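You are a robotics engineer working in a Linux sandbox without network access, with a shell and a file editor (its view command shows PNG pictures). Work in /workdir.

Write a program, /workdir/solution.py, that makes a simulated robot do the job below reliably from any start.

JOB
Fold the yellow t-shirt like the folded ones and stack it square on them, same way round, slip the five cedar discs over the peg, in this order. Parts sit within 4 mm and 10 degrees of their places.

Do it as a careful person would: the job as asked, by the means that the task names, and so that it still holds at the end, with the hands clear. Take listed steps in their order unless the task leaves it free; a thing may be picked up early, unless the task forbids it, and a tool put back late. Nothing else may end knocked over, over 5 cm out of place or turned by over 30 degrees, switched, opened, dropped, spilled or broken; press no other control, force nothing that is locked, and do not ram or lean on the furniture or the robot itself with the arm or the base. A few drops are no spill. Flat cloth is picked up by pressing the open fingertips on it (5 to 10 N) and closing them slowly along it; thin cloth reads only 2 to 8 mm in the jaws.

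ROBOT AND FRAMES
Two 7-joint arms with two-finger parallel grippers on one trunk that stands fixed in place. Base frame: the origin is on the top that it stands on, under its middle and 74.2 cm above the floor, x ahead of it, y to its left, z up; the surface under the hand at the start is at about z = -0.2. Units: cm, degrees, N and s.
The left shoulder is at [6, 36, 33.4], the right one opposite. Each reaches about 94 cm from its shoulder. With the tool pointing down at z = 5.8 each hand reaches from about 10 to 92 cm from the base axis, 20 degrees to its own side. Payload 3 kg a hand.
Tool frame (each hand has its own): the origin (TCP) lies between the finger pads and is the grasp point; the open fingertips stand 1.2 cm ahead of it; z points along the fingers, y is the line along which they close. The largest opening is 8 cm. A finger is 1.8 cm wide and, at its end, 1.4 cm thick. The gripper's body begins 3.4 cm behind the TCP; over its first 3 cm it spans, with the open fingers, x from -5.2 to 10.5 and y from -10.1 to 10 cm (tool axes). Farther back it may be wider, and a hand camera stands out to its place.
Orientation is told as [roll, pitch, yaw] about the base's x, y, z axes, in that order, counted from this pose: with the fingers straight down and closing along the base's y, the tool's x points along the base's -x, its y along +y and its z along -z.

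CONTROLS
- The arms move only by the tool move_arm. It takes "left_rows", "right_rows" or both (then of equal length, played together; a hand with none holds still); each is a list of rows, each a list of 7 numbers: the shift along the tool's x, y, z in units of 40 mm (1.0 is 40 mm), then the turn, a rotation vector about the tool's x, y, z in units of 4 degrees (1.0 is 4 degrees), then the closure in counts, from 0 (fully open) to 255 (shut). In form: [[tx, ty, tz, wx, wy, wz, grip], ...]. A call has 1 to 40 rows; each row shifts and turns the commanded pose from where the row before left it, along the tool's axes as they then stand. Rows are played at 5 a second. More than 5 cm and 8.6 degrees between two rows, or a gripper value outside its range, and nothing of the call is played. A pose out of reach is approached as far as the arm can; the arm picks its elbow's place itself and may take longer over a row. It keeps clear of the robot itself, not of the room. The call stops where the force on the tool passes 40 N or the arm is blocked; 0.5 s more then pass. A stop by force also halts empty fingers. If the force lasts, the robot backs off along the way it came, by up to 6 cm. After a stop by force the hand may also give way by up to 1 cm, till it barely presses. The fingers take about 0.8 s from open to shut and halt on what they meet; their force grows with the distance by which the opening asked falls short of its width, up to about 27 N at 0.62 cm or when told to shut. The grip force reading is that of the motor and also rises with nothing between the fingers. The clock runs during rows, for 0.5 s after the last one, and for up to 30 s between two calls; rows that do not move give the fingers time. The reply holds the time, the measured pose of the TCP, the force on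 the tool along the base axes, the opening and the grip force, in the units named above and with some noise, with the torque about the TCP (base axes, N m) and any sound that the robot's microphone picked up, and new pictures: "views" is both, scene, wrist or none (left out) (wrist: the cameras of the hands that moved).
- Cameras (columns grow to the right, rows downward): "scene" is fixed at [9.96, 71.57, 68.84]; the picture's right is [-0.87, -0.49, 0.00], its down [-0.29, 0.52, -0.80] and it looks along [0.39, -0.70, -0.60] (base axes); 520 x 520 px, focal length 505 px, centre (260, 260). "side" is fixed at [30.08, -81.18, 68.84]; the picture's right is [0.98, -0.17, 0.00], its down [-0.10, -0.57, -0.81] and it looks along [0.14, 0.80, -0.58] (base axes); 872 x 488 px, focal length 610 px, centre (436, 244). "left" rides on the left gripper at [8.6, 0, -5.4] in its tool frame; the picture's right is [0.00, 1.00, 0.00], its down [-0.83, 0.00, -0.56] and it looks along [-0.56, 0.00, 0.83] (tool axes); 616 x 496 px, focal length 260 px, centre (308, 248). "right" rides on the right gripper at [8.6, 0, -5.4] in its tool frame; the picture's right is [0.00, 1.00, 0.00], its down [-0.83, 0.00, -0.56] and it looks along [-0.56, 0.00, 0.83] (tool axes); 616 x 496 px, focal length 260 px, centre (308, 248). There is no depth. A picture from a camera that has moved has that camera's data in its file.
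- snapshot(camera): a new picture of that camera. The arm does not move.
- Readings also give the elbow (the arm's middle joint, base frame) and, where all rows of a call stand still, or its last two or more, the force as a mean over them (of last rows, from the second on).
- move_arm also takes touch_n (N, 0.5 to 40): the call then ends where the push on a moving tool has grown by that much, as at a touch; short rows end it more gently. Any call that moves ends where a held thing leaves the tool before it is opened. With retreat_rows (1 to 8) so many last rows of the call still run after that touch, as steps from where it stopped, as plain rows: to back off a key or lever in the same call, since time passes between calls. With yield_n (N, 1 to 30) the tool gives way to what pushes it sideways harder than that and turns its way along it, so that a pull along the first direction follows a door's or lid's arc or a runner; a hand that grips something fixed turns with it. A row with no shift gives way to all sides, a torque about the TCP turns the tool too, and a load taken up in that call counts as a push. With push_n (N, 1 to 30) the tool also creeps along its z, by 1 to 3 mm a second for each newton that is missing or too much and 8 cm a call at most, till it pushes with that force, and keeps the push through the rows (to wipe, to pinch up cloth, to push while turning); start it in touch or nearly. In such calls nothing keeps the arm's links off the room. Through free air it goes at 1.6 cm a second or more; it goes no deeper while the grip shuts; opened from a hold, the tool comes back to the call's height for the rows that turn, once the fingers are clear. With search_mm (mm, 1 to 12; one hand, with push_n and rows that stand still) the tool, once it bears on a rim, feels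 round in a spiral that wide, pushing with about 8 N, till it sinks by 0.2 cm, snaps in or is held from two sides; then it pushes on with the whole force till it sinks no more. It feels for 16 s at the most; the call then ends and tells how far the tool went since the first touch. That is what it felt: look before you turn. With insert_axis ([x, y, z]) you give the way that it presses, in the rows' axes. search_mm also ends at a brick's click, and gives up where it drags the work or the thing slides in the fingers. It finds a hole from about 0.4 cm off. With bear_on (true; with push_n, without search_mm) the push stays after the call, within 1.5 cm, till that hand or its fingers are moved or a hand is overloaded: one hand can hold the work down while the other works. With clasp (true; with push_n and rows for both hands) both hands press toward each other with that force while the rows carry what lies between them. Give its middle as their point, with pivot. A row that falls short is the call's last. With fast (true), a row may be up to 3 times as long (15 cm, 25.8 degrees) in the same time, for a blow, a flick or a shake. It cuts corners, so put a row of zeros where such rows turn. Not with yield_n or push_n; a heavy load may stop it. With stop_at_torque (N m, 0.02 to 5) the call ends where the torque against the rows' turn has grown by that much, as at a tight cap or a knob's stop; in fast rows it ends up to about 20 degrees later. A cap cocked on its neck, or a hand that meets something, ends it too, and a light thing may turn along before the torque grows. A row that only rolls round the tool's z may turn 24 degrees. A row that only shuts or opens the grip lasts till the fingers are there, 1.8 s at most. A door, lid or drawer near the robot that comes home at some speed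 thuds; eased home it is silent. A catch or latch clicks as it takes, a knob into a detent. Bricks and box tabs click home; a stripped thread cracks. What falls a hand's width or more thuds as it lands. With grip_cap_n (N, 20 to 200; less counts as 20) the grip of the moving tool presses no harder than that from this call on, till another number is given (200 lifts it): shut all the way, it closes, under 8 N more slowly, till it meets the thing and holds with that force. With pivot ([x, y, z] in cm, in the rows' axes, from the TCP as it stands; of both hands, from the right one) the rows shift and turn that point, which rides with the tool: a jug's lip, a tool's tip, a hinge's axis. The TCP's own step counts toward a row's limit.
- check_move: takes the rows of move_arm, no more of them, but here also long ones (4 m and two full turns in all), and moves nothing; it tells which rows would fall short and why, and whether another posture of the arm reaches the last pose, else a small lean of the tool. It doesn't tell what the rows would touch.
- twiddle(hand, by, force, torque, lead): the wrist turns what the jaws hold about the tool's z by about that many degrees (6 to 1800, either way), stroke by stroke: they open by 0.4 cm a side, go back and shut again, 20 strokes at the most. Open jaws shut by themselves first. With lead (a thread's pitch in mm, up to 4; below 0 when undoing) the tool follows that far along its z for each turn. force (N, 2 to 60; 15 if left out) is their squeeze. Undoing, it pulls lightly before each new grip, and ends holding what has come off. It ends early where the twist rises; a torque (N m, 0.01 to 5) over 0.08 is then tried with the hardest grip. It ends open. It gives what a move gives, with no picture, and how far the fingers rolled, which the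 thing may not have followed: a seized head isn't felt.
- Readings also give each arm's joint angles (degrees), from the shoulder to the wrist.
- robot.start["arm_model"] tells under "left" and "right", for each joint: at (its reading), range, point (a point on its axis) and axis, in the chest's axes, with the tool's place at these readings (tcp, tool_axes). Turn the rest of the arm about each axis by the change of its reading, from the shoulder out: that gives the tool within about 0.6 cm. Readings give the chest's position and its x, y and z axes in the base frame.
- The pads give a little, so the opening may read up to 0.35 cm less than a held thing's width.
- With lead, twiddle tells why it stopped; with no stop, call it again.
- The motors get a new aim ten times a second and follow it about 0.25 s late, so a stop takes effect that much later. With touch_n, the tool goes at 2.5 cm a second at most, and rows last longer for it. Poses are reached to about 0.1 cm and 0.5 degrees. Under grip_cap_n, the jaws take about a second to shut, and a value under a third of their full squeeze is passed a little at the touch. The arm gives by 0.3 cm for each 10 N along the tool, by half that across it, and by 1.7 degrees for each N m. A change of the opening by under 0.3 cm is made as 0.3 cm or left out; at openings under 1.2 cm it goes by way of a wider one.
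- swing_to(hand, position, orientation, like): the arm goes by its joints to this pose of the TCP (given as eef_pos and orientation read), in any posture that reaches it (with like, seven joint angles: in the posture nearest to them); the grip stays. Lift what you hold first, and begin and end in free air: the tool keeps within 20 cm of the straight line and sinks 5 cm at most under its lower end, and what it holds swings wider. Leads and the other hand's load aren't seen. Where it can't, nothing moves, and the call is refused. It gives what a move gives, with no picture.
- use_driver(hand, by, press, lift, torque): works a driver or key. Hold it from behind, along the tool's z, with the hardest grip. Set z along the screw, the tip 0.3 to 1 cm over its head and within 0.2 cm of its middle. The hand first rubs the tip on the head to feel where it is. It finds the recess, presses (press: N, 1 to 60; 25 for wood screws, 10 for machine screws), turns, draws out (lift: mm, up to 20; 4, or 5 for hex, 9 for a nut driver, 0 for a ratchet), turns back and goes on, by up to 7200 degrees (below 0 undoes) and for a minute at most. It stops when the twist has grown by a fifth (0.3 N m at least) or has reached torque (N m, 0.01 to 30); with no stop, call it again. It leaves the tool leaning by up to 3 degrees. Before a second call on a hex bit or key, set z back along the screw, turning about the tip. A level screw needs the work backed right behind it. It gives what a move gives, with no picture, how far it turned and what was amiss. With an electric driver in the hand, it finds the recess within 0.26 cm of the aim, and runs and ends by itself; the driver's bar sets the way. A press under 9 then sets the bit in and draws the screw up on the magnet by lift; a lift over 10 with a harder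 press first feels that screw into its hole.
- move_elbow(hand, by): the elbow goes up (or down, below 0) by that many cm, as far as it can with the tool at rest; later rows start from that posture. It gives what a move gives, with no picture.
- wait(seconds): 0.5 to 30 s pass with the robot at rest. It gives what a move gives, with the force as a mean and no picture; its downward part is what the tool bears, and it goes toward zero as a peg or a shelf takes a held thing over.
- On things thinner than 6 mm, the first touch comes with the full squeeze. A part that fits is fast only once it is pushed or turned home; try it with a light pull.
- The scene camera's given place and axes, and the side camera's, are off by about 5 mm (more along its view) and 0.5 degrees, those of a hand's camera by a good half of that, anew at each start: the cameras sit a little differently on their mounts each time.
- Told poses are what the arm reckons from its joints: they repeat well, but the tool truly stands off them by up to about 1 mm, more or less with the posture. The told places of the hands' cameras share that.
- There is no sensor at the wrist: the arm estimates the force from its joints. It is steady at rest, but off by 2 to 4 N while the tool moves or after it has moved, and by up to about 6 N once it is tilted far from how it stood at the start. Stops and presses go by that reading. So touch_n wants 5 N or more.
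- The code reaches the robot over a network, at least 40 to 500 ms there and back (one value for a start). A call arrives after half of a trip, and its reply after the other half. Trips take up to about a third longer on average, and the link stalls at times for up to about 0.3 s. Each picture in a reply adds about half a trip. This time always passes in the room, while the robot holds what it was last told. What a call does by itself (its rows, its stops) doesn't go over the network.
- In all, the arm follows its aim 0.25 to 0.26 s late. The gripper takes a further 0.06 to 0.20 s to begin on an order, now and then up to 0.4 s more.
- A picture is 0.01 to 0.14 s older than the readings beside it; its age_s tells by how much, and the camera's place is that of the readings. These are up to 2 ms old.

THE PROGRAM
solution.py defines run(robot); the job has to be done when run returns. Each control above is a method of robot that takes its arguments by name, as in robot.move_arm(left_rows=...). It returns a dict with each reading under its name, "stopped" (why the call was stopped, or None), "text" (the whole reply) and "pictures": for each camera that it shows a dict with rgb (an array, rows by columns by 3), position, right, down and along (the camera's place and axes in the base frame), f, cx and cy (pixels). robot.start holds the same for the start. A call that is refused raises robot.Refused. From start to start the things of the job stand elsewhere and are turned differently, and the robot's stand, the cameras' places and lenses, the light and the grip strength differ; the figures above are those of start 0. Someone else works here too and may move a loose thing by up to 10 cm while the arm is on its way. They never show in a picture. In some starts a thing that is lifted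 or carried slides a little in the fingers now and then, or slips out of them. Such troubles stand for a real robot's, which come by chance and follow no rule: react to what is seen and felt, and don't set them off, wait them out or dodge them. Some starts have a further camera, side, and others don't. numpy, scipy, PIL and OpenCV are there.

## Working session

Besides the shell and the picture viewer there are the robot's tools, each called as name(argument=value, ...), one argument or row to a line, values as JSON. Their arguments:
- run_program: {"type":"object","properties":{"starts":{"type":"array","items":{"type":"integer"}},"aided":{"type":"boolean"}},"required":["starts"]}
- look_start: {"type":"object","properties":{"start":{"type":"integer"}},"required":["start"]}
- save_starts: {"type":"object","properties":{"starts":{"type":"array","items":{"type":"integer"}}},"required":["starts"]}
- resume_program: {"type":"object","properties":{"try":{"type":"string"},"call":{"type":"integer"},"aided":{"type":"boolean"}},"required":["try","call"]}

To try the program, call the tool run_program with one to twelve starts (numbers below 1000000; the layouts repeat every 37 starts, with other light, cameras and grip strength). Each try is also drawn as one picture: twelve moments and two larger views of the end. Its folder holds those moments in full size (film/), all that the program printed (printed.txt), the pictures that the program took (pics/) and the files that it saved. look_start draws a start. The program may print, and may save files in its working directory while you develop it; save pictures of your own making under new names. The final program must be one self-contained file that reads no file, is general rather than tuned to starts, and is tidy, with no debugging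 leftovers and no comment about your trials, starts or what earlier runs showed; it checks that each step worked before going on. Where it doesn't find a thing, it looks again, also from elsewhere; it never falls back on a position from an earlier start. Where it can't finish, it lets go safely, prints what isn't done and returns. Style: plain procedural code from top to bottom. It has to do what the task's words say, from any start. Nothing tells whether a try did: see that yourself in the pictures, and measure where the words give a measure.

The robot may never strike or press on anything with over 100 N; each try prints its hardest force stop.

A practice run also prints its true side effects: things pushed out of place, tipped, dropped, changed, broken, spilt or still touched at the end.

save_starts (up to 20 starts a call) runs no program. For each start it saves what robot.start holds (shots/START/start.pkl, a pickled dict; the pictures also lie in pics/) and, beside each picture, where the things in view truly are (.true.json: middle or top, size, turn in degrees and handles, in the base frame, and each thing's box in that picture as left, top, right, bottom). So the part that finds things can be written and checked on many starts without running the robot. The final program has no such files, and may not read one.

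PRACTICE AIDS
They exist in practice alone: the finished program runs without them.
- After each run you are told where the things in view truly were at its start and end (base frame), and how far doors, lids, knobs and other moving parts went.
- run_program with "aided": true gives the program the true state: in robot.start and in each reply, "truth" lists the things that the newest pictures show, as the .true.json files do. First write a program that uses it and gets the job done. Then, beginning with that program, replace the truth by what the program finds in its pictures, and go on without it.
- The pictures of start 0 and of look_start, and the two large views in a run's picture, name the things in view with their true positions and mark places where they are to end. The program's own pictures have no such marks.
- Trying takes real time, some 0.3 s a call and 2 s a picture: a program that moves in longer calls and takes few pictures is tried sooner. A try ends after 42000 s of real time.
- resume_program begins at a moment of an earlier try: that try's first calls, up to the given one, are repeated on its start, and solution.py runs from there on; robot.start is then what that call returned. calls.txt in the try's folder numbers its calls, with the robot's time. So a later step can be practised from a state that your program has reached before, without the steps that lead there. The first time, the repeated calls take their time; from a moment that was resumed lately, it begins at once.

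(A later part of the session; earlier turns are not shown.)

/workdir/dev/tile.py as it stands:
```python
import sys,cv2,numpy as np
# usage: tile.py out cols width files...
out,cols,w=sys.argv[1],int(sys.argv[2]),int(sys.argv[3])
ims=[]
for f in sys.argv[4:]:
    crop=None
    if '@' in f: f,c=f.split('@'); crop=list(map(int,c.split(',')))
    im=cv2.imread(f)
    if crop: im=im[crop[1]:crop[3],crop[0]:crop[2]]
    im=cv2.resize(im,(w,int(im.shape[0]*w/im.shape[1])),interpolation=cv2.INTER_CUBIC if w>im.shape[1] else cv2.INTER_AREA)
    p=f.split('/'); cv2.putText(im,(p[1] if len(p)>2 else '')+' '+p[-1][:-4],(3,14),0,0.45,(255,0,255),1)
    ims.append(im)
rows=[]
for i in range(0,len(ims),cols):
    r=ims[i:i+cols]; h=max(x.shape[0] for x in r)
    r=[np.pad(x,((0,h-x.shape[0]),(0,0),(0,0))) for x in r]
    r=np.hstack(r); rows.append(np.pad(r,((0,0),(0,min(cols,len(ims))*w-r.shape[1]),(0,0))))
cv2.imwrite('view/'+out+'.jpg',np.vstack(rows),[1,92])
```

```bash
cd /workdir && cat src/5_shirt.py
```

```text
# ---------------------------------------------------------------- handling the shirt

def has_cloth(hand):
    return world["gap"][hand] == 0 and reading(hand, "finger_gap") > 0.08


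def arms_are_clear():
    arms = [balls_of(hand, np.array(reading(hand, "joint angles"))) for hand in HANDS]
    return gap_between(*arms) > 1 and "blocked" not in str(world["reply"]["stopped"])


def pinch(stop, width):
    """Press the open fingertips on the cloth and close them slowly. True if every hand has the layers that it should.

    After too thin a pinch, the fingers spread the cloth out again and try a wider one."""
    for opening in np.minimum(width + np.array([0, 1.3]), 7.9):
        if not go({hand: raised(q, 3) for hand, q in stop.items()}, speed=18, gap=opening):
            break
        go({hand: raised(q, length(q[4:]) / 80 - 0.35) for hand, q in stop.items()}, speed=2.4, touch_n=9)
        if not arms_are_clear():
            break
        closing = list(np.linspace(opening, 0, int(opening / 0.75) + 1))
        grip(stop, [opening] * 2 + closing + [0], push_n=6.5)
        if min(reading(hand, "finger_force") for hand in stop) < 15:
            grip(stop, [0] * 3)
        if min(reading(hand, "finger_gap") for hand in stop) > LEAST_GAP[width]:
            world["missed"] = 0
            return True
        grip(stop, closing[::-1])
    world["missed"] = world["missed"] % 3 + 1
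    return False


def stops_of(move):
    """The stops of a move: from over its pinch, by way of the pinch, which is the third, to its end."""
    return [dict(zip(HANDS, poses)) for poses in zip(*hand_paths(move, move["style"])[0].values())]


def take_hold(move, width):
    """Bring the arms over a move's pinch in the rehearsed postures, and pinch. True if both hands have cloth."""
    above, _, stop = stops_of(move)[:3]
    world["tried"] += stop.items()
    return bring(above, move["style"].reshape(2, -1)[:, 0]) and pinch(stop, width)


def carry(*stops, **options):
    return go(*stops, **options) and all(map(has_cloth, stops[0]))


def trail_out(hand):
    """Let the shirt hang from one hand, then trail it out along the table."""
    other = OTHER[hand]
    look_from({other: rest_pose(other)})
    stops = plan_trail(hand)
    if carry(*stops[:2], speed=30, turn=60) or has_cloth(hand):
        go(stops[2])
        world.update(tried=[], last_tip=pose(hand)[:2])
    let_go([hand], 3)


def give_up_hold():
    """After a hold went wrong, get the shirt back onto the table and the hands off it."""
    holding = [hand for hand in HANDS if has_cloth(hand)]
    high = holding and pose(holding[-1])[2] > world["table_z"] + 6
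    keep = holding[-1:] if high else []
    others = [hand for hand in HANDS if hand not in keep and world["gap"][hand] < 8]
    if others:
        let_go(others, 4)
    if keep:
        trail_out(keep[0])


def lay_down(stops, speed):
    """Carry the cloth through these stops, and let go of it for the last one."""
    if not (all(map(has_cloth, HANDS)) and carry(*stops[:-2], speed=speed)):
        return give_up_hold()
    grip(HANDS, [2.8])
    go(stops[-1], speed=10)
    world.update(tried=[], last_tip=np.inf)
    return True


def lift_and_lay(move):
    """Pinch two points, let the shirt hang taut between them, and lay it down as planned."""
    lay, top = move["lay"], np.argmax(move["profile"][:, 0] > 1)
    width = CREASE_PINCH if move["hold"][0] == "crease" else CORNER_PINCH
    if not (take_hold(move, width) and carry(*stops_of(move)[3:top], speed=28, turn=55)):
        return give_up_hold()
    spread = np.r_[(move["slack"] + 0.6) / 2 * unit(lay[2]), 0, 0, 0, 0]
    go({"left": pose("left") + spread, "right": pose("right") - spread}, speed=1.6, touch_n=5)
    lay[3] = length(pose("left")[:2] - pose("right")[:2]) - 0.6
    return lay_down(stops_of(move)[top:], 22)


def lift_by_a_tip(tips, height=0.0):
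    """Pinch the best of these corners, which lie at this height, and trail the shirt out by it.

    After a trail, the best is far from where the shirt was held, as that hung lowest."""
    turn, lean = (g.ravel() for g in np.meshgrid((0, 180, 30, -30, 60, -60), (0, 15, -15)))
    choices = []
    for (blunt, point, inward), hand in itertools.product(tips, HANDS):
        yaw = heading(inward) + turn
        poses = place(hand, point, world["table_z"] + height + PINCH_Z, yaw, -lean[:, None] * unit(yaw))
        paths = np.linspace(raised(poses, CLEAR_Z), poses, 3, axis=1)
        costs = length(rehearse({hand: paths}, {hand: upright(hand, paths[:, 0])})) ** 2 + abs(turn) % 170 / 12 + abs(lean) / 10
        costs += 100 * blunt + 40 * (hand == "left") + wariness(hand, point) + 2 * max(0, 30 - length(point - world["last_tip"]))
        choices.append((costs.min(), hand, poses[np.argmin(costs)]))
    if not choices:
        return False
    hand, q = min(choices, key=lambda choice: choice[0])[1:]
    world["tried"].append((hand, q))
    if hand == "left":
        look_from({"right": rest_pose("right")})
    if not (swing(hand, raised(q, CLEAR_Z)) and pinch({hand: q}, CORNER_PINCH)):
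        return give_up_hold()
    trail_out(hand)
    return True


def next_move(shirt, done):
    """The best move with both hands, if there is one. After three creases that led nowhere, it starts over at the sleeves."""
    error, lie = fit_shirt(shirt)
    offers = holds_on(shirt, lie) if error < (0.75 if shirt["dot"] is None else 0.85) else []
    move = best_move([(cost + MOVE_COST * done[-4:-1].count(hold[0]), hold, spots) for cost, hold, spots in offers
                      if world["creases"] < 3 or hold[0] == "sleeves"])
    return best_move(holds_by_tips(shirt)) if move is None and done[-2:] != ["sleeves", "sleeves"] else move


def fold_first_side():
    """Open the shirt out, hold by hold, until it lies face up with one side folded under. Gives its lie."""
    done = []
    while world["moves_left"] > 0:
        world["moves_left"] -= 1
        shirt = look_at_shirt()
        if shirt is None:
            return None
        on_pile = CELLS[np.minimum(shirt["depth"], depth_in(world["pile"]["mask"])) > 2.8]
        if len(on_pile):
            lift_by_a_tip([(0, min(on_pile, key=sum), world["pile"]["frame"][2])], PILE_TOP + 0.4)
            continue
        move = next_move(shirt, done)
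        done.append(move["hold"][0] if move else "trail")
        world["creases"] = 0 if done[-1] in ("trail", "sleeves") else world["creases"] + (done[-1] == "crease")
        if move is None:
            lift_by_a_tip(tips_of(shirt))
        elif lift_and_lay(move) and done[-1] == "crease":
            held = held_points(move["hold"])
            turn = move["lay"][2] - heading(held[0] - held[1])
            origin = out_of(frame_at(out_of(lay_frame(move["lay"]), (0, -1)), turn), -held.mean(0))
            return np.r_[origin, turn, 90 - 90 * move["hold"][1], abs(held[0, 0])]
    return None


def fold_second_side(lie):
    """Check the first fold, then lift the other side at its crease and lay it so that its flap goes under."""
    shirt = look_at_shirt()
    if shirt is None:
        return None
    side = -np.sign(unit(lie[3])[0])
    error, lie = refine(lie, shirt)
    ends = held_points(("crease", side, 1))
    narrow = past_crease(lie, ends * (-1, 1))
    if error > 0.9 or abs(narrow).max() > 2.5 or sleeve_on_top(shirt, lie, side):
        return None
    spots = crease_spots(shirt, lie, ends + np.outer(narrow, (0.7 * side, 0)))[:, :2]
    move = min([with_style(side_move(spots[::order], -side * unit(lie[2]))) for order in (1, -1)], key=lambda plan: plan["cost"])
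    if not take_hold(move, CREASE_PINCH):
        return give_up_hold()
    return lie[2] if lay_down(stops_of(move)[3:], 16) else None


def sides_of(outline, stations):
    """The least and the greatest x of an outline at these values of y."""
    near = [outline[np.argsort(abs(outline[:, 1] - y))[:8], 0] for y in stations]
    return np.min(near, 1), np.max(near, 1)


def strip_frame(shirt, turn):
    """The middle of the strip and the way to its collar, or None if it isn't straight, even and face up."""
    box, size = box_of(shirt["outline"], turn)
    stations = np.linspace(-0.4, 0.35, 9) * size[1]
    low, high = sides_of(into(box, shirt["outline"]), stations)
    slope, middle = np.polyfit(stations, (low + high) / 2, 1)
    strip = frame_at(out_of(box, (middle, 0)), heading(box[1]) - np.degrees(slope))
    excess = high - low - strip_width()
    even = -2.4 < excess.min() and excess.max() < 3 and abs(np.median(excess)) < 1.8 and abs(size[1] - SHIRT_LENGTH - 1.5) < 4
    return strip if even and shirt["dot"] is not None and all(abs(into(strip, shirt["dot"]) - (0, 10)) < (2.2, 4)) else None


def pat_flat(stop):
    """From where they let go of the fold, the hands pat their way toward the collar, then part."""
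    along, across = world["pile"]["frame"][1:]
    steps = [(4, 0, 4)] + [(-back, 0, up) for back in (3, 7.5, 12) for up in (4, 0, -0.2, 4)] + [(-10, 6, 12)]
    go(*[{hand: stop[hand] + np.r_[x * along + side * y * across, z, 0, 0, 0] for hand, side in zip(HANDS, (1, -1))}
         for x, y, z in steps], speed=8)


def stack_on_pile(turn):
    """Check the strip, lift it across its middle, and lay it on the pile with the hem half underneath."""
    look_at_pile()
    shirt = look_at_shirt()
    strip = shirt and strip_frame(shirt, turn)
    if strip is None:
        return None
    move = with_style(pile_move(out_of(strip, cross_ends())))
    stops = stops_of(move)
    if not (move["cost"] < too_costly() and take_hold(move, WIDE_PINCH) and carry(*stops[3:-8])):
        return give_up_hold()
    if not lay_down(stops[-8:], 14):
        return None
    pat_flat(stops[-3])
    return True


def collar_offset(shirt, frame):
    """How far to the side the collar lies: it is the notch between two points at the near end of the outline."""
    half = round(HALF_SHIRT[7, 0] * PX)
    ys = np.arange(-2 * half, 2 * half + 1) / PX
    bare = np.sum(sample(shirt["depth"], out_of(frame, grid_of(np.arange(-15, -4, 0.1), ys))) < 0, axis=0, dtype=float)
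    notch = 2 * bare[half:-half] - bare[:-2 * half] - bare[2 * half:]
    return ys[half + np.argmax(ndimage.gaussian_filter1d(notch, 2))]


def fault_on_pile():
    """Look at the shirt on the pile. Gives by how many cm it is worst out of square, in itself and with the others."""
    shirt, pile = find_shirt(over_pile(), PILE_TOP + 1.5), world["pile"]
    if shirt is None or shirt["dot"] is None:
        return np.inf
    frame, half = pile["frame"], (pile["size"] + 0.7) / 2
    outline, dot = into(frame, shirt["outline"]), into(frame, shirt["dot"])
    edges = np.array([-outline.min(0), outline.max(0)]) - half
    sides = abs(np.array(sides_of(outline[:, ::-1], np.linspace(-7, 9, 9))))
    jut, inset = (sides.max(1) - np.median(sides, 1)).max(), half[1] - sides.min()
    past_collar = dot[0] - outline[:, 0].min() - (SHIRT_LENGTH - DOT[1])
    green = (-redness(shirt["rgb"]) > pile["level"]) & (shirt["rgb"][..., 1] > np.maximum(40, shirt["rgb"][..., 2]))
    uncovered = area(green & ~shirt["mask"] & (depth_in(pile["mask"]) > -5)) / pile["size"][0]
    return max(abs(edges).max(), abs(edges.sum(0)).max(), 1.6 * jut, 1.4 * past_collar, 0.8 * inset, uncovered, abs(dot[1]),
               abs(collar_offset(shirt, frame)), 1.5 * flap_edge(shirt, frame, dot + (-4, -6.5), dot + (8, 6.5)))


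def persisting(step, argument):
    """Do a step, and again where it went for a hold in vain. Gives None if it didn't get done."""
    for _ in range(3):
        outcome = None if argument is None else step(argument)
        if outcome is not None or not world["tried"]:
            break
    return outcome


def fold_shirt():
    """Fold the shirt and stack it, beginning again where a step went wrong. Gives by how many cm it lies out of square."""
    fault, allowed = np.inf, NEAT - 0.7
    while fault > allowed and world["moves_left"] > 20 * (fault <= NEAT) + 5 * np.isfinite(fault):
        stacked = persisting(stack_on_pile, persisting(fold_second_side, fold_first_side()))
        fault, allowed = (fault_on_pile(), min(NEAT, allowed + 0.25)) if stacked else (np.inf, allowed)
    return fault
```

```bash
cd /workdir && sed -n 170,171p runs/052_start505/log.txt | cut -c1-600; grep -E " (12[0-7][0-9])\.[0-9] s" runs/052_start505/calls.txt | tr '\n' ';'; echo; ls runs/052_start505/pics | grep png | tr '\n' ' ' | cut -c1-3000; cat dev/tail.py | head -120
```

```text
[1252.7 7475]    remark: ['stopped in row 10 (left hand): the force on the tool passed its limit at 279 N (the readings are from after the stop)'] [0.23, 0.43] [[93, 38, -21, 128, 1, -1, -14], [-67, 22, 10, 144, 43, 28, -194]]
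[1252.7 7475]    GO FAILED {'left': ([27.0, -18.5, 2.4, -90.7, -16.7, 13.3], [27.4, -18.5, 3.0, -90.7, -16.5, 13.3], 1.9, [7.8, 10.4, 53.6]), 'right': ([30.5, -69.7, 2.4, 95.1, -15.6, -16.1], [30.8, -69.6, 2.9, 95.5, -15.7, -16.8], 7.1, [14.8, -53.3, 59.7])}
358 1200.8 s move_arm;359 1203.6 s move_arm;360 1204.8 s move_arm;361 1206.3 s move_arm;362 1207.3 s move_arm;363 1211.0 s swing_to;364 1216.0 s swing_to;365 1217.7 s move_arm;366 1217.8 s snapshot;367 1232.8 s swing_to;368 1236.3 s swing_to;369 1237.7 s move_arm;370 1240.0 s move_arm;371 1243.2 s move_arm;372 1246.8 s move_arm;373 1249.8 s move_arm;374 1252.7 s move_arm;375 1254.7 s move_arm;376 1255.7 s move_arm;377 1256.7 s move_arm;378 1261.3 s swing_to;379 1266.3 s swing_to;380 1267.5 s move_arm;381 1267.6 s snapshot;
000_left.png 000_right.png 000_scene.png 000_side.png 003_left.png 007_left.png 008_right.png 029_left.png 033_right.png 049_right.png 068_right.png 088_right.png 106_right.png 125_right.png 143_right.png 160_right.png 177_right.png 194_right.png 208_left.png 211_right.png 229_left.png 230_scene.png 231_side.png 234_right.png 236_right.png 249_right.png 265_right.png 283_right.png 300_right.png 316_right.png 332_right.png 348_right.png 364_right.png 381_right.png 396_right.png 412_right.png 428_right.png 452_right.png 469_right.png 487_right.png 504_right.png 521_right.png 537_right.png 550_left.png 553_right.png 570_left.png 571_scene.png 572_side.png 575_right.png 578_right.png 580_right.png 583_right.png 585_right.png 587_right.png 591_right.png 606_right.png 622_right.png 626_right.png 641_right.png 650_right.png 652_right.png 656_right.png 672_right.png 681_right.png 684_right.png 687_right.png 696_right.png 698_right.png 701_right.png 710_right.png 712_right.png 715_right.png 724_right.png 726_right.png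 729_right.png 738_right.png 740_right.png 744_right.png 753_right.png 755_right.png 758_right.png 767_right.png 769_right.png 772_right.png 781_right.png 783_right.png 786_right.png 795_right.png 797_right.png 800_right.png 810_right.png 812_right.png 815_right.png 824_right.png 826_right.png 829_right.png 838_right.png 840_right.png 843_right.png 


# ================================================================ DEV ONLY
import os, time, pickle, builtins, traceback
START = int(os.getcwd().split("start")[-1].split("_")[0]) if "_start" in os.getcwd() else -1
world["camera_shift"] = {hand: np.zeros(3) for hand in HANDS}
DEV = {"n": 0, "t0": time.time(), "truth": {}, "im": None}


def log(*a):
    with open("log.txt", "a") as f:
        builtins.print("[%5.1f %4d]" % (world["reply"].get("time", 0), time.time() - DEV["t0"]), *a, file=f)


def r1(v):
    return np.round(np.asarray(v, float), 1).tolist()


def after(name):
    def deco(hook):
        inner = globals().get(name)
        def outer(*a, **k):
            out = inner(*a, **k)
            try:
                hook(out, *a, **k)
            except Exception:
                log("HOOK", traceback.format_exc())
            return out
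        globals()[name] = outer
    return deco


def PXL(q):
    return np.round((np.asarray(q)[..., :2] - MAP_CORNER)[..., ::-1] * PX).astype("int32")


def flush(text=None):
    if DEV["im"] is not None:
        if text:
            DEV["text"].append(text)
        c = PXL(world["work"][0] + (0, 8))
        im = cv2.getRectSubPix(DEV["im"], (470, 320), tuple(map(float, c)))[::-1, ::-1].copy()
        for i, t in enumerate(DEV["text"]):
            cv2.putText(im, t, (3, 315 - 14 * i), 0, .45, (255, 0, 0), 1)
        cv2.imwrite("o%02d.png" % DEV["n"], im)


def picture(hand):
    r = world["robot"].snapshot(camera=hand)
    DEV["things"] = r.get("truth", [])
    for t in DEV["things"]:
        DEV["truth"][t["name"]] = t
    pic = r["pictures"][hand]
    return dict(pic, position=pic["position"] + measured_axes(hand) @ world["camera_shift"][hand]) if hand in HANDS else pic


_swing = swing_straight


def swing_straight(hand, q, *a):
    robot = world["robot"]
    class Spy:
        Refused = robot.Refused
        def __getattr__(self, n):
            return getattr(robot, n)
        def swing_to(self, **k):
            try:
                r = robot.swing_to(**k)
                d = np.array(r[hand + "_joint angles"]) - k["like"]
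                extra = remarks(r)
                if abs(d).max() > 6 or r["stopped"] or "leant" in r["text"]:
                    log("   swung", hand[0], d.round().astype(int).tolist(), r["stopped"] or "", extra if r["stopped"] or "leant" in r["text"] else "")
                return r
            except robot.Refused as e:
                log("   REFUSED", r1(k["position"]), r1(k["orientation"]), str(e)[:170])
                raise
    world["robot"] = Spy()
    try:
        return _swing(hand, q, *a)
    finally:
        world["robot"] = robot


@after("play")
def _(out, rows, **k):
    r = world["reply"]
    extra = remarks(r)
    if extra:
        log("   remark:", extra, [reading(h, "finger_gap") for h in HANDS], [np.round(reading(h, "joint angles")).astype(int).tolist() for h in HANDS if " hand out" in r["text"] or r["stopped"] and "touch_n" not in k])


@after("go")
def _(out, *stops, **k):
    if not out and "touch_n" not in k:
        log("   GO FAILED", {h: (r1(q), r1(pose(h)), r1(leeway(h, q)), r1(reading(h, "elbow"))) for h, q in stops[-1].items()})
    if k.get("touch_n") == 5:
        log("   stretched to %.1f of %.1f" % (length(pose("left")[:2] - pose("right")[:2]), length(stops[-1]["left"][:2] - stops[-1]["right"][:2])), [reading(h, "ft_force") for h in HANDS])


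@after("pinch")
def _(out, stop, *a, **k):
    log("   pinch", out, [(h, reading(h, "finger_gap"), reading(h, "finger_force"), r1(pose(h)[2] - world["table_z"]), reading(h, "ft_force")[2]) for h in stop])


after("grip")(lambda out, hands, gaps, **k: len(gaps) > 4 and gaps[-1] == 0 and "push_n" in k and log("   closed", [reading(h, "finger_gap") for h in hands]))


@after("survey")
def _(out):
    log("survey", out, "z %.2f" % world["table_z"], r1(world["pile"]["frame"][0]), r1(heading(world["pile"]["frame"][1])), r1(world["pile"]["size"]), "work", r1(world["work"][0]), r1(heading(world["work"][1])), {k: DEV["truth"].get("folded green t-shirt", {}).get(k) for k in ("centre", "yaw")}, DEV["truth"].get("washing board", {}).get("foot_top_z"))
    pickle.dump({k: v for k, v in world.items() if k not in ("robot", "reply")}, open("world.pkl", "wb"))


@after("find_shirt")
def _(out, pic, *a):
    if out:
        DEV["n"] += 1
        im = np.clip(out["rgb"][..., ::-1], 0, 255).astype("uint8").copy()
        im[abs(world["free"]) < .11] = (0, 255, 0)
        cv2.polylines(im, [PXL(out["outline"])], True, (0, 0, 0), 1)
```

```bash
cd /workdir && python3 dev/tile.py a505 2 700 runs/052_start505/o03.png runs/052_start505/o25.png runs/052_start505/o26.png runs/052_start505/o27.png && cat src/4_plan.py | sed -n 1,175p
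```

```text
# ---------------------------------------------------------------- planning holds and lays

def span_of(spots):
    """A span is where the two hands are: [x, y, line, width, run]. The line points from the right hand to the left.

    The run is how far to the left of that line the hands start when they lay the cloth down there."""
    across = spots[..., 0, :] - spots[..., 1, :]
    x, y = np.moveaxis(spots.mean(-2), -1, 0)
    return np.stack([x, y, 90 + wrap(heading(across) - 90), length(across), 0 * x], -1)


def lay_frame(lay):
    """The frame of a laid cloth: toward the left hand, and toward the trailing end."""
    return np.stack([lay[..., :2], unit(lay[..., 2]), unit(lay[..., 2] + 90 * np.sign(lay[..., 4]))], -2)


def move_of(start, lay, *profile, slack=0.0, twist=0.0, tuck=False):
    """A move pinches at one span and lays at another. Its profile has rows of (phase, share of the run, height).

    The phase is 0 at the pinch, 1 at the top of the lay and 2 at its end; the last row is for the opened hands.
    Up to the top, the hands keep some slack. twist is the share of a style's twist that the hands may take.
    With tuck, the wrists lean farther out than at the pinch, which keeps hanging flaps from spreading."""
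    rows = np.array([(0, 0, CLEAR_Z), (0, 0, PINCH_Z), *profile])
    ticks = np.arange(2 * len(rows) - 1) / 2
    return {"start": start, "lay": lay, "slack": slack, "twist": twist, "tuck": tuck,
            "profile": np.stack([np.interp(ticks, np.arange(len(rows)), column) for column in rows.T], 1)}


def hanging_move(start, lay, drop, **options):
    """Lift the shirt clear, lower its end onto the table, and draw it out smooth."""
    return move_of(start, lay, *np.linspace((0, 0, 14), (1, 1, drop + 4), 3), (1.2, 0.92, 0.75 * drop),
                   (2, 0.12, LAY_Z + 3), (2, 0, LAY_Z), (2, -0.06, LAY_Z + 7), **options)


def strip_width():
    return world["pile"]["size"][1] - SPREAD


def side_move(spots, inward):
    """Lift a crease back over the strip, which stays down, and lay it again so that its flap goes under."""
    start, strip = span_of(spots), strip_width()
    lay = span_of(spots + (CREASE_PINCH / 2 - 0.5) * inward[..., None, :]) + (0, 0, 0, STRETCH - 0.5, 0)
    lay[..., 4] = (strip - 2.2) * np.sign(np.sum(unit(lay[..., 2] + 90) * inward, -1))
    return move_of(start, lay, (0.3, 0.1, 6), (0.8, 0.55, strip - 3), (1, 1, strip - 0.9),
                   (2, 0.17, LAY_Z + 3), (2, 0, LAY_Z), (2, -0.15, LAY_Z + 7))


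def pile_move(spots):
    """Carry the doubled strip over the peg and lay it on the pile. The opened fingers stroke the pinched loop flat."""
    start, pile, depth = span_of(spots), world["pile"]["frame"], world["pile"]["size"][0]
    lay = start * (0, 0, 0, 1, 0) + np.r_[out_of(pile, (depth / 2 - WIDE_PINCH / 2 - 1.1, 0)), heading(pile[2]), 0.5, depth - 1.5]
    return move_of(start, lay, *np.linspace((0, 0, depth + 6), (1, 1, depth + 12), 4), (1, 1, PILE_TOP + depth + 2),
                   (2, 0.15, PILE_TOP + LAY_Z + 3), (2, 0, PILE_TOP + LAY_Z), (2, -0.2, PILE_TOP + LAY_Z + 0.3), tuck=True)


def hand_paths(move, style):
    """Both hands' poses along a move, with their cameras outward, and the joints to begin with."""
    phase, behind, height = move["profile"].T
    start, lay, share = move["start"][..., None, :], move["lay"][..., None, :], np.minimum(phase, 1)[:, None]
    span = (1 - share) * start + share * lay
    line, width, across = span[..., 2], span[..., 3:4] - move["slack"] * share * (phase[:, None] <= 1), unit(span[..., 2] + 90)
    width[..., 0, :] += np.clip(20 - width[..., 0, :], 0, 6)
    middle = span[..., :2] + behind[:, None] * lay[..., 4:] * unit(lay[..., 2] + 90)
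    blend = np.maximum(0, 1 - abs(phase - np.arange(3)[:, None]))
    paths, joints = {}, {}
    for hand, outward, own in zip(HANDS, (line, line + 180), np.split(style, 2, -1)):
        camera = outward + move["twist"] * (own[..., 6:7] + own[..., 7:] * share[:, 0])
        aside, ahead = own[..., 1:4], own[..., 4:6] + (0, BOW)
        if move["tuck"]:
            aside, ahead = aside[..., :1] + (0, 1, 1) * (TUCK + aside / 3), own[..., 4:6]
        lean = (aside @ blend)[..., None] * unit(camera) - (ahead @ blend[1:])[..., None] * np.sign(lay[..., 4:]) * across
        paths[hand] = place(hand, middle + width / 2 * unit(outward), world["table_z"] + height, camera + 180, lean)
        joints[hand] = upright(hand, paths[hand][..., 0, :], own[..., 0])
    return paths, joints


def faults_of(move, style):
    paths, joints = hand_paths(move, style)
    poses = np.concatenate(list(paths.values()), -2)
    fingers = [poses[..., :2] + 2.9 * unit(poses[..., 3] + turn) for turn in (90, -90)]
    footing = np.minimum(sample(world["bare"], fingers), sample(world["on_table"], fingers) + 1).min(0)
    odd = np.broadcast_to((style - STYLE[0]) / STYLE[3], footing.shape[:-1] + STYLE[0].shape)
    aloft = np.interp(poses[..., 2] - world["table_z"], (PINCH_Z, LAY_Z, PILE_TOP + LAY_Z), (-2, 0.9, 3))
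    return np.concatenate([rehearse(paths, joints), cramped(np.maximum(footing, aloft)), odd], -1)


def improved(faults, x, low, high):
    """Lower the sum of the squared faults by damped Gauss-Newton steps. Gives that sum and the parameters."""
    scale = (high - low) / 10
    for _ in range(12):
        now, *nudged = faults(x + np.vstack([0 * x, 0.05 * np.diag(scale)]))
        slopes = (np.array(nudged) - now) / 0.05
        slopes[np.where(slopes @ now > 0, x <= low, x >= high)] = 0
        steps = [np.linalg.solve(slopes @ slopes.T + damping * np.eye(len(x)), slopes @ now) for damping in np.geomspace(0.05, 5000, 12)]
        tries = np.clip(x - scale * steps, low, high)
        costs = length(faults(tries)) ** 2
        x = tries[np.argmin(costs)]
        if costs.min() > 0.96 * now @ now - 0.5:
            break
    return costs.min(), x


def best_of(faults, guesses, low, high):
    """Improve the best few guesses that differ, until one is good enough."""
    costs, best = length(faults(guesses)), (np.inf, None)
    for enough in (5, 12, 25, 50, np.inf):
        guess = guesses[np.argmin(costs)]
        costs[length((guesses - guess) / (high - low + 1)) < 0.15] = np.inf
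        best = min(best, improved(faults, guess, low, high), key=lambda found: found[0])
        if best[0] < enough:
            break
    return best


def styles():
    """A spread of styles to start from."""
    picks = np.random.default_rng(0).uniform(STYLE[1], STYLE[2], (120, STYLE.shape[1]))
    return STYLE[0] + np.linspace(0, 1, len(picks))[:, None] * (picks - STYLE[0])


def with_style(move):
    cost, style = best_of(lambda style: faults_of(move, style), styles(), *STYLE[1:3])
    return dict(move, style=style, cost=cost)


def pinch_cost(spots):
    """Roughly how hard it is to pinch at pairs of points (left, right)."""
    span = span_of(spots)[..., None, :]
    leans = np.kron(list(itertools.product((-25, 0), repeat=2)), np.eye(STYLE.shape[1] // 2)[1])
    return (length(faults_of(move_of(span, span), STYLE[0] + leans)) ** 2).min(-1)


def plan_pinch(hold, spots):
    return with_style(move_of(span_of(spots), span_of(spots), twist=hold[0] != "crease"))


def off_bare_table(points):
    room = np.minimum(sample(world["bare"], points), sample(world["on_table"], points) - 1)
    return np.maximum(0, 1.5 - room) * np.sqrt(10 / points.shape[-2])


def placements(shape, width, runs, count):
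    """A spread of lays that leave a shape on the bare table."""
    x, y, line = np.random.default_rng(0).uniform((-18, -16, 15), (12, 18, 165), (4000, 3)).T
    lays = np.c_[out_of(world["work"], np.c_[x, y]), line, np.full_like(x, width), np.resize(runs, len(x))]
    lays[:, :2] = out_of(lay_frame(lays), -(shape.min(0) + shape.max(0)) / 2)
    costs = length(off_bare_table(out_of(lay_frame(lays), shape))) ** 2
    return lays[costs < costs.min() + 30][:count]


def held_points(hold):
    """A hold is (step, side, order). These are the points of the flat shirt that the left and the right hand hold."""
    step, side, order = hold
    u = strip_width() / 2
    points = {"crease": [(u, np.interp(u, *HALF_SHIRT[[6, 5]].T) - 1.3), (u, 1.3)], "edge": [SEAM, HEM],
              "diagonal": [SLEEVE * (-1, 1), HEM], "sleeves": [SLEEVE * (-1, 1), SLEEVE]}[step]
    return np.array(points)[::order] * (side, 1)


def cross_ends():
    """Where the left and the right hand lift the strip, from its middle. After a miss, that is nearer its sides."""
    return np.array([(side * (5.1 + 0.5 * world["missed"]), -0.6) for side in (1, -1)])


def holds_after(hold):
    """The holds that the shirt offers when it has been laid down from this one."""
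    step, side, order = hold
    if step == "crease":
        return [None]
    offered = {"edge": [("crease", -side), ("crease", side), ("edge", -side), ("diagonal", side)],
               "diagonal": [("edge", side), ("sleeves", 1)], "sleeves": [("diagonal", side), ("diagonal", -side)]}[step]
    return [(*kind, way) for kind in offered for way in (order, -order)]
```

View /workdir/view/a505.jpg

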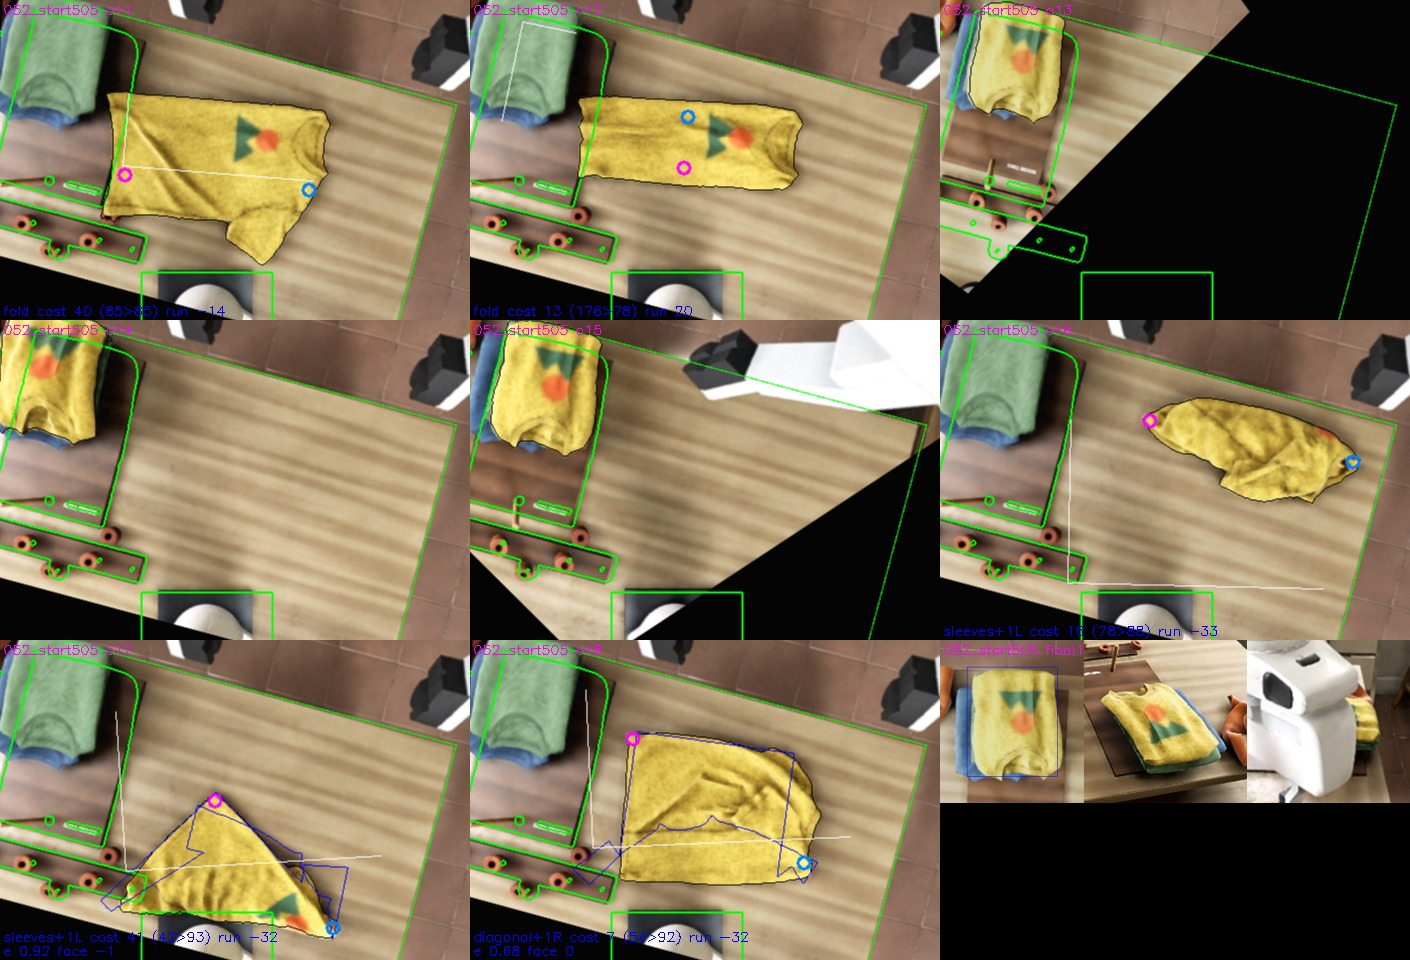

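```bash
cd /workdir && python3 dev/tile.py a505 3 470 runs/052_start505/o{11,12,13,14,15,16,17,18}.png runs/052_start505/final1.png && awk '/FINAL fault 2.4/{f=1} f' runs/052_start505/log.txt | head -22 | cut -c1-250
```

```text
[640.5 4780] FINAL fault 2.4 at [-0.6, -1.1] 4.0 size [23.2, 18.1] fill 0.88 None None
[647.6 4788] look o14 area 492 CUT None
[651.0 4792] look o15 area 480 whole None
[651.0 4795]    swung r [-11, 0, 11, 0, 1, 0, 0]  
[661.6 4871]    closed [0.23]
[661.6 4871]    pinch True [('right', 0.23, 35.4, 6.7, 6.9)]
[676.5 5075]    trail_out None
[683.2 5081] look o16 area 559 whole None
[683.2 5109]  MOVE sleeves+1L cost 16 (78>88) run -33 Llim1.0@2 Ltip0.9@14 [14, 20, 7, 15, 3, -2, 34, -34, 15, 15, 16, 19, 1, 1, -6, -3]
[725.0 5193]    closed [0.35, 0.52]
[725.0 5193]    pinch True [('left', 0.35, 35.5, 1.6, 5.9), ('right', 0.52, 22.7, 1.4, 5.7)]
[731.8 5273]    stretched to 49.3 of 51.6 [[-2.2, -3.4, 1.2], [-0.4, 2.4, -0.5]]
[749.4 5361] look o17 area 658 whole None
[749.4 5362]    fit 0.92 face -1
[749.4 5396]  MOVE sleeves+1L cost 41 (42>93) run -32 Rself1.1@1 Rbent0.2@2 Ltip0.9@14 [15, 16, 14, 14, 0, -5, 9, 0, -68, 20, 5, 20, -5, -10, 52, -43]
[794.2 5480]    closed [0.32, 0.23]
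[794.2 5480]    pinch True [('left', 0.32, 35.0, 1.6, 6.8), ('right', 0.23, 35.2, 1.7, 6.3)]
[800.3 5534]    stretched to 38.2 of 51.6 [[0.3, -2.2, 1.5], [-1.1, 2.6, -0.4]]
[803.1 5570]    remark: ["left hand short: row 11 (row 11: the arm would meet the robot's body; short by 0.4 cm and 0.0 degrees)"] [0.32, 0.23] [[87, 42, -14, 113, -17, 10, 16], [-9, 25, -42, 150, 54, 40, -203]]
[805.1 5594]    remark: ["left hand short: row 1 (row 1: the arm would meet the robot's body; short by 1.8 cm and 0.0 degrees)"] [2.81, 2.84] [[87, 42, -14, 113, -17, 10, 16], [-7, 21, -46, 151, 49, 40, -200]]
[806.0 5601]    remark: ["left hand short: row 1 (row 1: the arm would meet the robot's body; short by 5.3 cm and 0.0 degrees)"] [2.81, 2.84] [[87, 42, -14, 113, -17, 10, 16], [-2, 12, -55, 155, 36, 40, -191]]
[806.8 5610]    remark: ["left hand short: row 1 (row 1: the arm would meet the robot's body; short by 7.1 cm and 0.0 degrees)"] [2.81, 2.84] [[87, 42, -14, 113, -17, 10, 16], [0, 5, -60, 156, 26, 40, -185]]
```

View /workdir/view/a505.jpg

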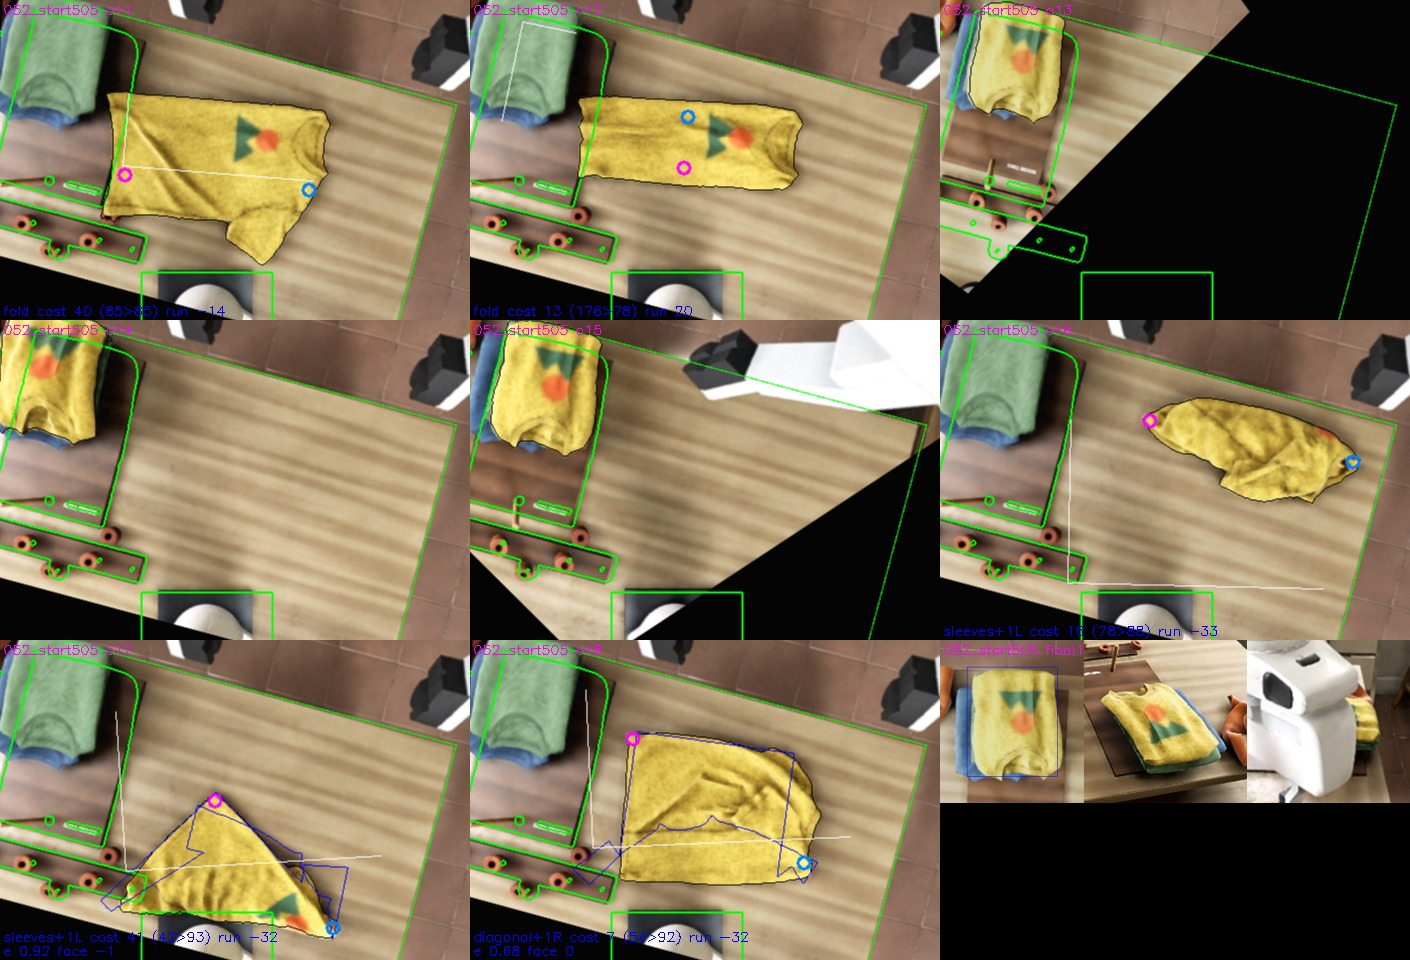

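```bash
cd /workdir && python3 dev/tile.py a505 3 470 runs/052_start505/o{03,04,05,06,07,08,09,10,11}.png && grep -nE "look o|MOVE|pinch |remark|FAILED" runs/052_start505/log.txt | sed -n 1,48p | cut -c1-230
```

```text
2:[  8.8   11] look o01 area 314 whole None
6:[ 49.1   55] look o02 area 322 whole None
8:[ 91.1  354]    pinch True [('right', 0.29, 35.0, 1.4, 6.5)]
10:[111.4  567] look o03 area 563 whole None
12:[111.4  718]  MOVE sleeves+1L cost 9 (82>91) run -33 Ltip0.9@14 [28, 20, 10, 17, 3, -1, -3, -20, 10, 15, 15, 20, 0, 0, -3, 0]
14:[156.2  872]    pinch True [('left', 0.29, 34.6, 1.7, 5.7), ('right', 0.29, 27.8, 1.4, 5.6)]
16:[180.1 1147] look o04 area 1035 whole None
18:[180.1 1164]  MOVE diagonal+1R cost 3 (46>90) run -33 Lhand1.3@14 [14, 20, 13, 9, 1, -1, 30, 1, -13, 20, 17, 15, 1, -1, 1, -1]
20:[217.5 1469]    pinch True [('left', 0.64, 4.2, 1.7, 6.2), ('right', 0.29, 35.0, 1.6, 7.4)]
22:[242.0 1730] look o05 area 936 whole None
24:[242.0 1738]  MOVE edge-1R cost 20 (134>88) run 36 Ltip1.2@2 [5, 11, 31, -7, 25, -13, -23, 5, 26, 15, 5, 11, -7, 0, 15, 9]
26:[264.9 1836]    pinch True [('left', 0.46, 34.8, 1.4, 4.3), ('right', 0.23, 23.8, 1.6, 5.6)]
27:[267.5 1892]    remark: ['left hand short: row 10 (row 10: the arm would meet the other arm; short by 1.7 cm and 3.0 degrees)'] [0.43, 0.2] [[41, 3, 31, 117, 44, 49, -57], [-58, -57, -1, 156, 5, 84, -176]]
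29:[274.4 2016]    remark: ['the right upper arm leant on something, up to 4 N'] [0.41, 0.23] []
30:[287.2 2061] look o06 area 944 whole None
32:[287.2 2064]  MOVE edge+1R cost 68 (70>96) run -33 Llim0.7@2 Lhand-0.2@2 arms1.3@14 [-24, -22, 9, 20, -1, -3, -63, -1, 16, 8, 16, 5, -22, -10, -2, -5]
34:[306.6 2179]    pinch True [('left', 0.38, 34.0, 1.8, 7.3), ('right', 0.26, 30.1, 1.4, 7.9)]
36:[317.7 2386]    remark: ["left hand short: row 3 (row 3: the arm would meet the robot's body; short by 0.7 cm and 0.0 degrees)"] [2.75, 2.75] [[87, 32, -6, 119, 19, 21, -82], [-70, -1, 11, 170, 34, 16, -182]]
37:[318.5 2388]    remark: ["left hand short: row 1 (row 1: the arm would meet the robot's body; short by 2.5 cm and 0.0 degrees)"] [2.75, 2.75] [[88, 32, -7, 119, 21, 22, -83], [-71, -6, 10, 171, 30, 20, -179]]
38:[318.5 2388]    GO FAILED {'left': ([14.9, -24.3, 9.4, -147.2, 2.9, 9.3], [15.5, -24.2, 7.0, -147.2, 2.9, 9.1], 0.0, [7.6, 12.3, 55.8]), 'right': ([19.2, -62.6, 9.4, 89.2, -6.6, -6.1], [19.1, -62.6, 9.3, 89.2, -6.5, -6.1], -0.3
39:[319.8 2389]    remark: ['left hand short: row 3 (row 3: the arm would meet the other arm; short by 0.9 cm and 0.0 degrees)'] [2.75, 2.75] [[90, 21, -9, 121, 15, 31, -78], [-74, -25, 9, 172, 21, 38, -172]]
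40:[330.2 2399] look o07 area 735 whole None
42:[330.2 2441]  MOVE sleeves+1L cost 39 (94>100) run -30 Rlim1.3@0 Rbent0.8@2 arms0.8@2 Ltip0.9@14 [34, 20, 12, 17, 2, -2, -60, 3, 33, 20, 29, 7, 14, 0, -81, -11]
44:[376.1 2654]    pinch True [('left', 0.14, 30.3, 1.8, 4.8), ('right', 0.32, 22.1, 1.5, 5.3)]
46:[390.1 2873]    remark: ["left hand short: row 2 (row 2: the arm would meet the robot's body; short by 0.8 cm and 0.0 degrees)"] [2.84, 2.84] [[63, 35, 16, 120, -28, 19, -36], [-99, 12, 35, 157, 70, 18, -141]]
47:[390.9 2874]    remark: ["left hand short: row 1 (row 1: the arm would meet the robot's body; short by 4.4 cm and 0.0 degrees)"] [2.84, 2.84] [[63, 35, 16, 120, -28, 19, -36], [-99, 2, 34, 160, 64, 25, -134]]
48:[390.9 2874]    GO FAILED {'left': ([14.1, -24.0, 9.4, -137.2, -2.1, 8.9], [15.2, -23.6, 5.1, -137.2, -2.1, 8.7], -1.1, [15.1, 13.0, 54.7]), 'right': ([21.9, -68.2, 9.4, 8.1, -24.1, -4.0], [21.9, -68.2, 9.4, 7.9, -24.2, -4.0], 
49:[400.3 2883] look o08 area 958 whole None
51:[400.3 2888]  MOVE edge+1R cost 13 (99>89) run -40 Ltip0.9@14 [27, 11, 17, 16, 9, 0, -9, -8, 20, 15, 16, 20, 0, -4, -13, -7]
54:[419.5 2971]    pinch True [('left', 0.29, 34.6, 1.6, 7.1), ('right', 0.26, 34.5, 1.6, 6.4)]
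56:[442.5 3127] look o09 area 1245 whole None
58:[442.5 3140]  MOVE edge+1R cost 30 (88>91) run -43 Lhand1.3@2 Ltip0.9@14 [24, -3, 23, 8, 13, 0, -43, 9, 8, 15, 17, 20, 4, 1, -20, -14]
60:[473.5 3271]    pinch True [('left', 0.29, 35.0, 1.5, 6.6), ('right', 0.35, 34.9, 1.5, 5.7)]
62:[495.0 3439] look o10 area 1295 whole None
64:[495.0 3449]  MOVE crease-1R cost 185 (88>87) run 32 Lhand0.1@14 arms0.9@8 Ltip0.9@14 [0, -22, 12, 1, -1, -18, 0, 0, 2, 16, 17, 12, 0, 0, 0, 0]
67:[524.2 3583]    pinch True [('left', 0.35, 26.5, 1.7, 7.2), ('right', 0.35, 34.9, 1.6, 6.9)]
69:[544.7 3841] look o11 area 1096 whole None
70:[544.7 3843]  MOVE fold cost 40 (85>85) run -14 Lhand-0.2@2 Ltip1.1@12 [6, -22, 18, 4, 2, 0, -4, 0, -39, 17, 17, 7, 5, -7, 0, -3]
72:[561.2 3949]    pinch True [('left', 0.38, 35.3, 1.7, 7.1), ('right', 0.32, 34.6, 1.6, 7.1)]
74:[586.3 4140] look o12 area 730 whole None
76:[586.3 4141]  MOVE fold cost 13 (176>78) run 20 arms0.5@4 [62, 20, 16, 15, 4, 0, 0, 0, -15, 20, 14, 14, -3, 0, 0, 0]
78:[606.4 4304]    remark: ['stopped in row 11 (left hand): the held thing left the tool'] [0.75, 0.84] [[58, 72, 22, 56, -50, 54, 91], [8, 25, -10, 140, 8, 36, -185]]
80:[612.5 4429]    pinch True [('left', 0.61, 17.8, 1.9, 4.5), ('right', 0.84, 16.2, 2.0, 4.8)]
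82:[640.5 4780] look o13 area 371 whole None
85:[647.6 4788] look o14 area 492 CUT None
86:[651.0 4792] look o15 area 480 whole None
89:[661.6 4871]    pinch True [('right', 0.23, 35.4, 6.7, 6.9)]
91:[683.2 5081] look o16 area 559 whole None
```

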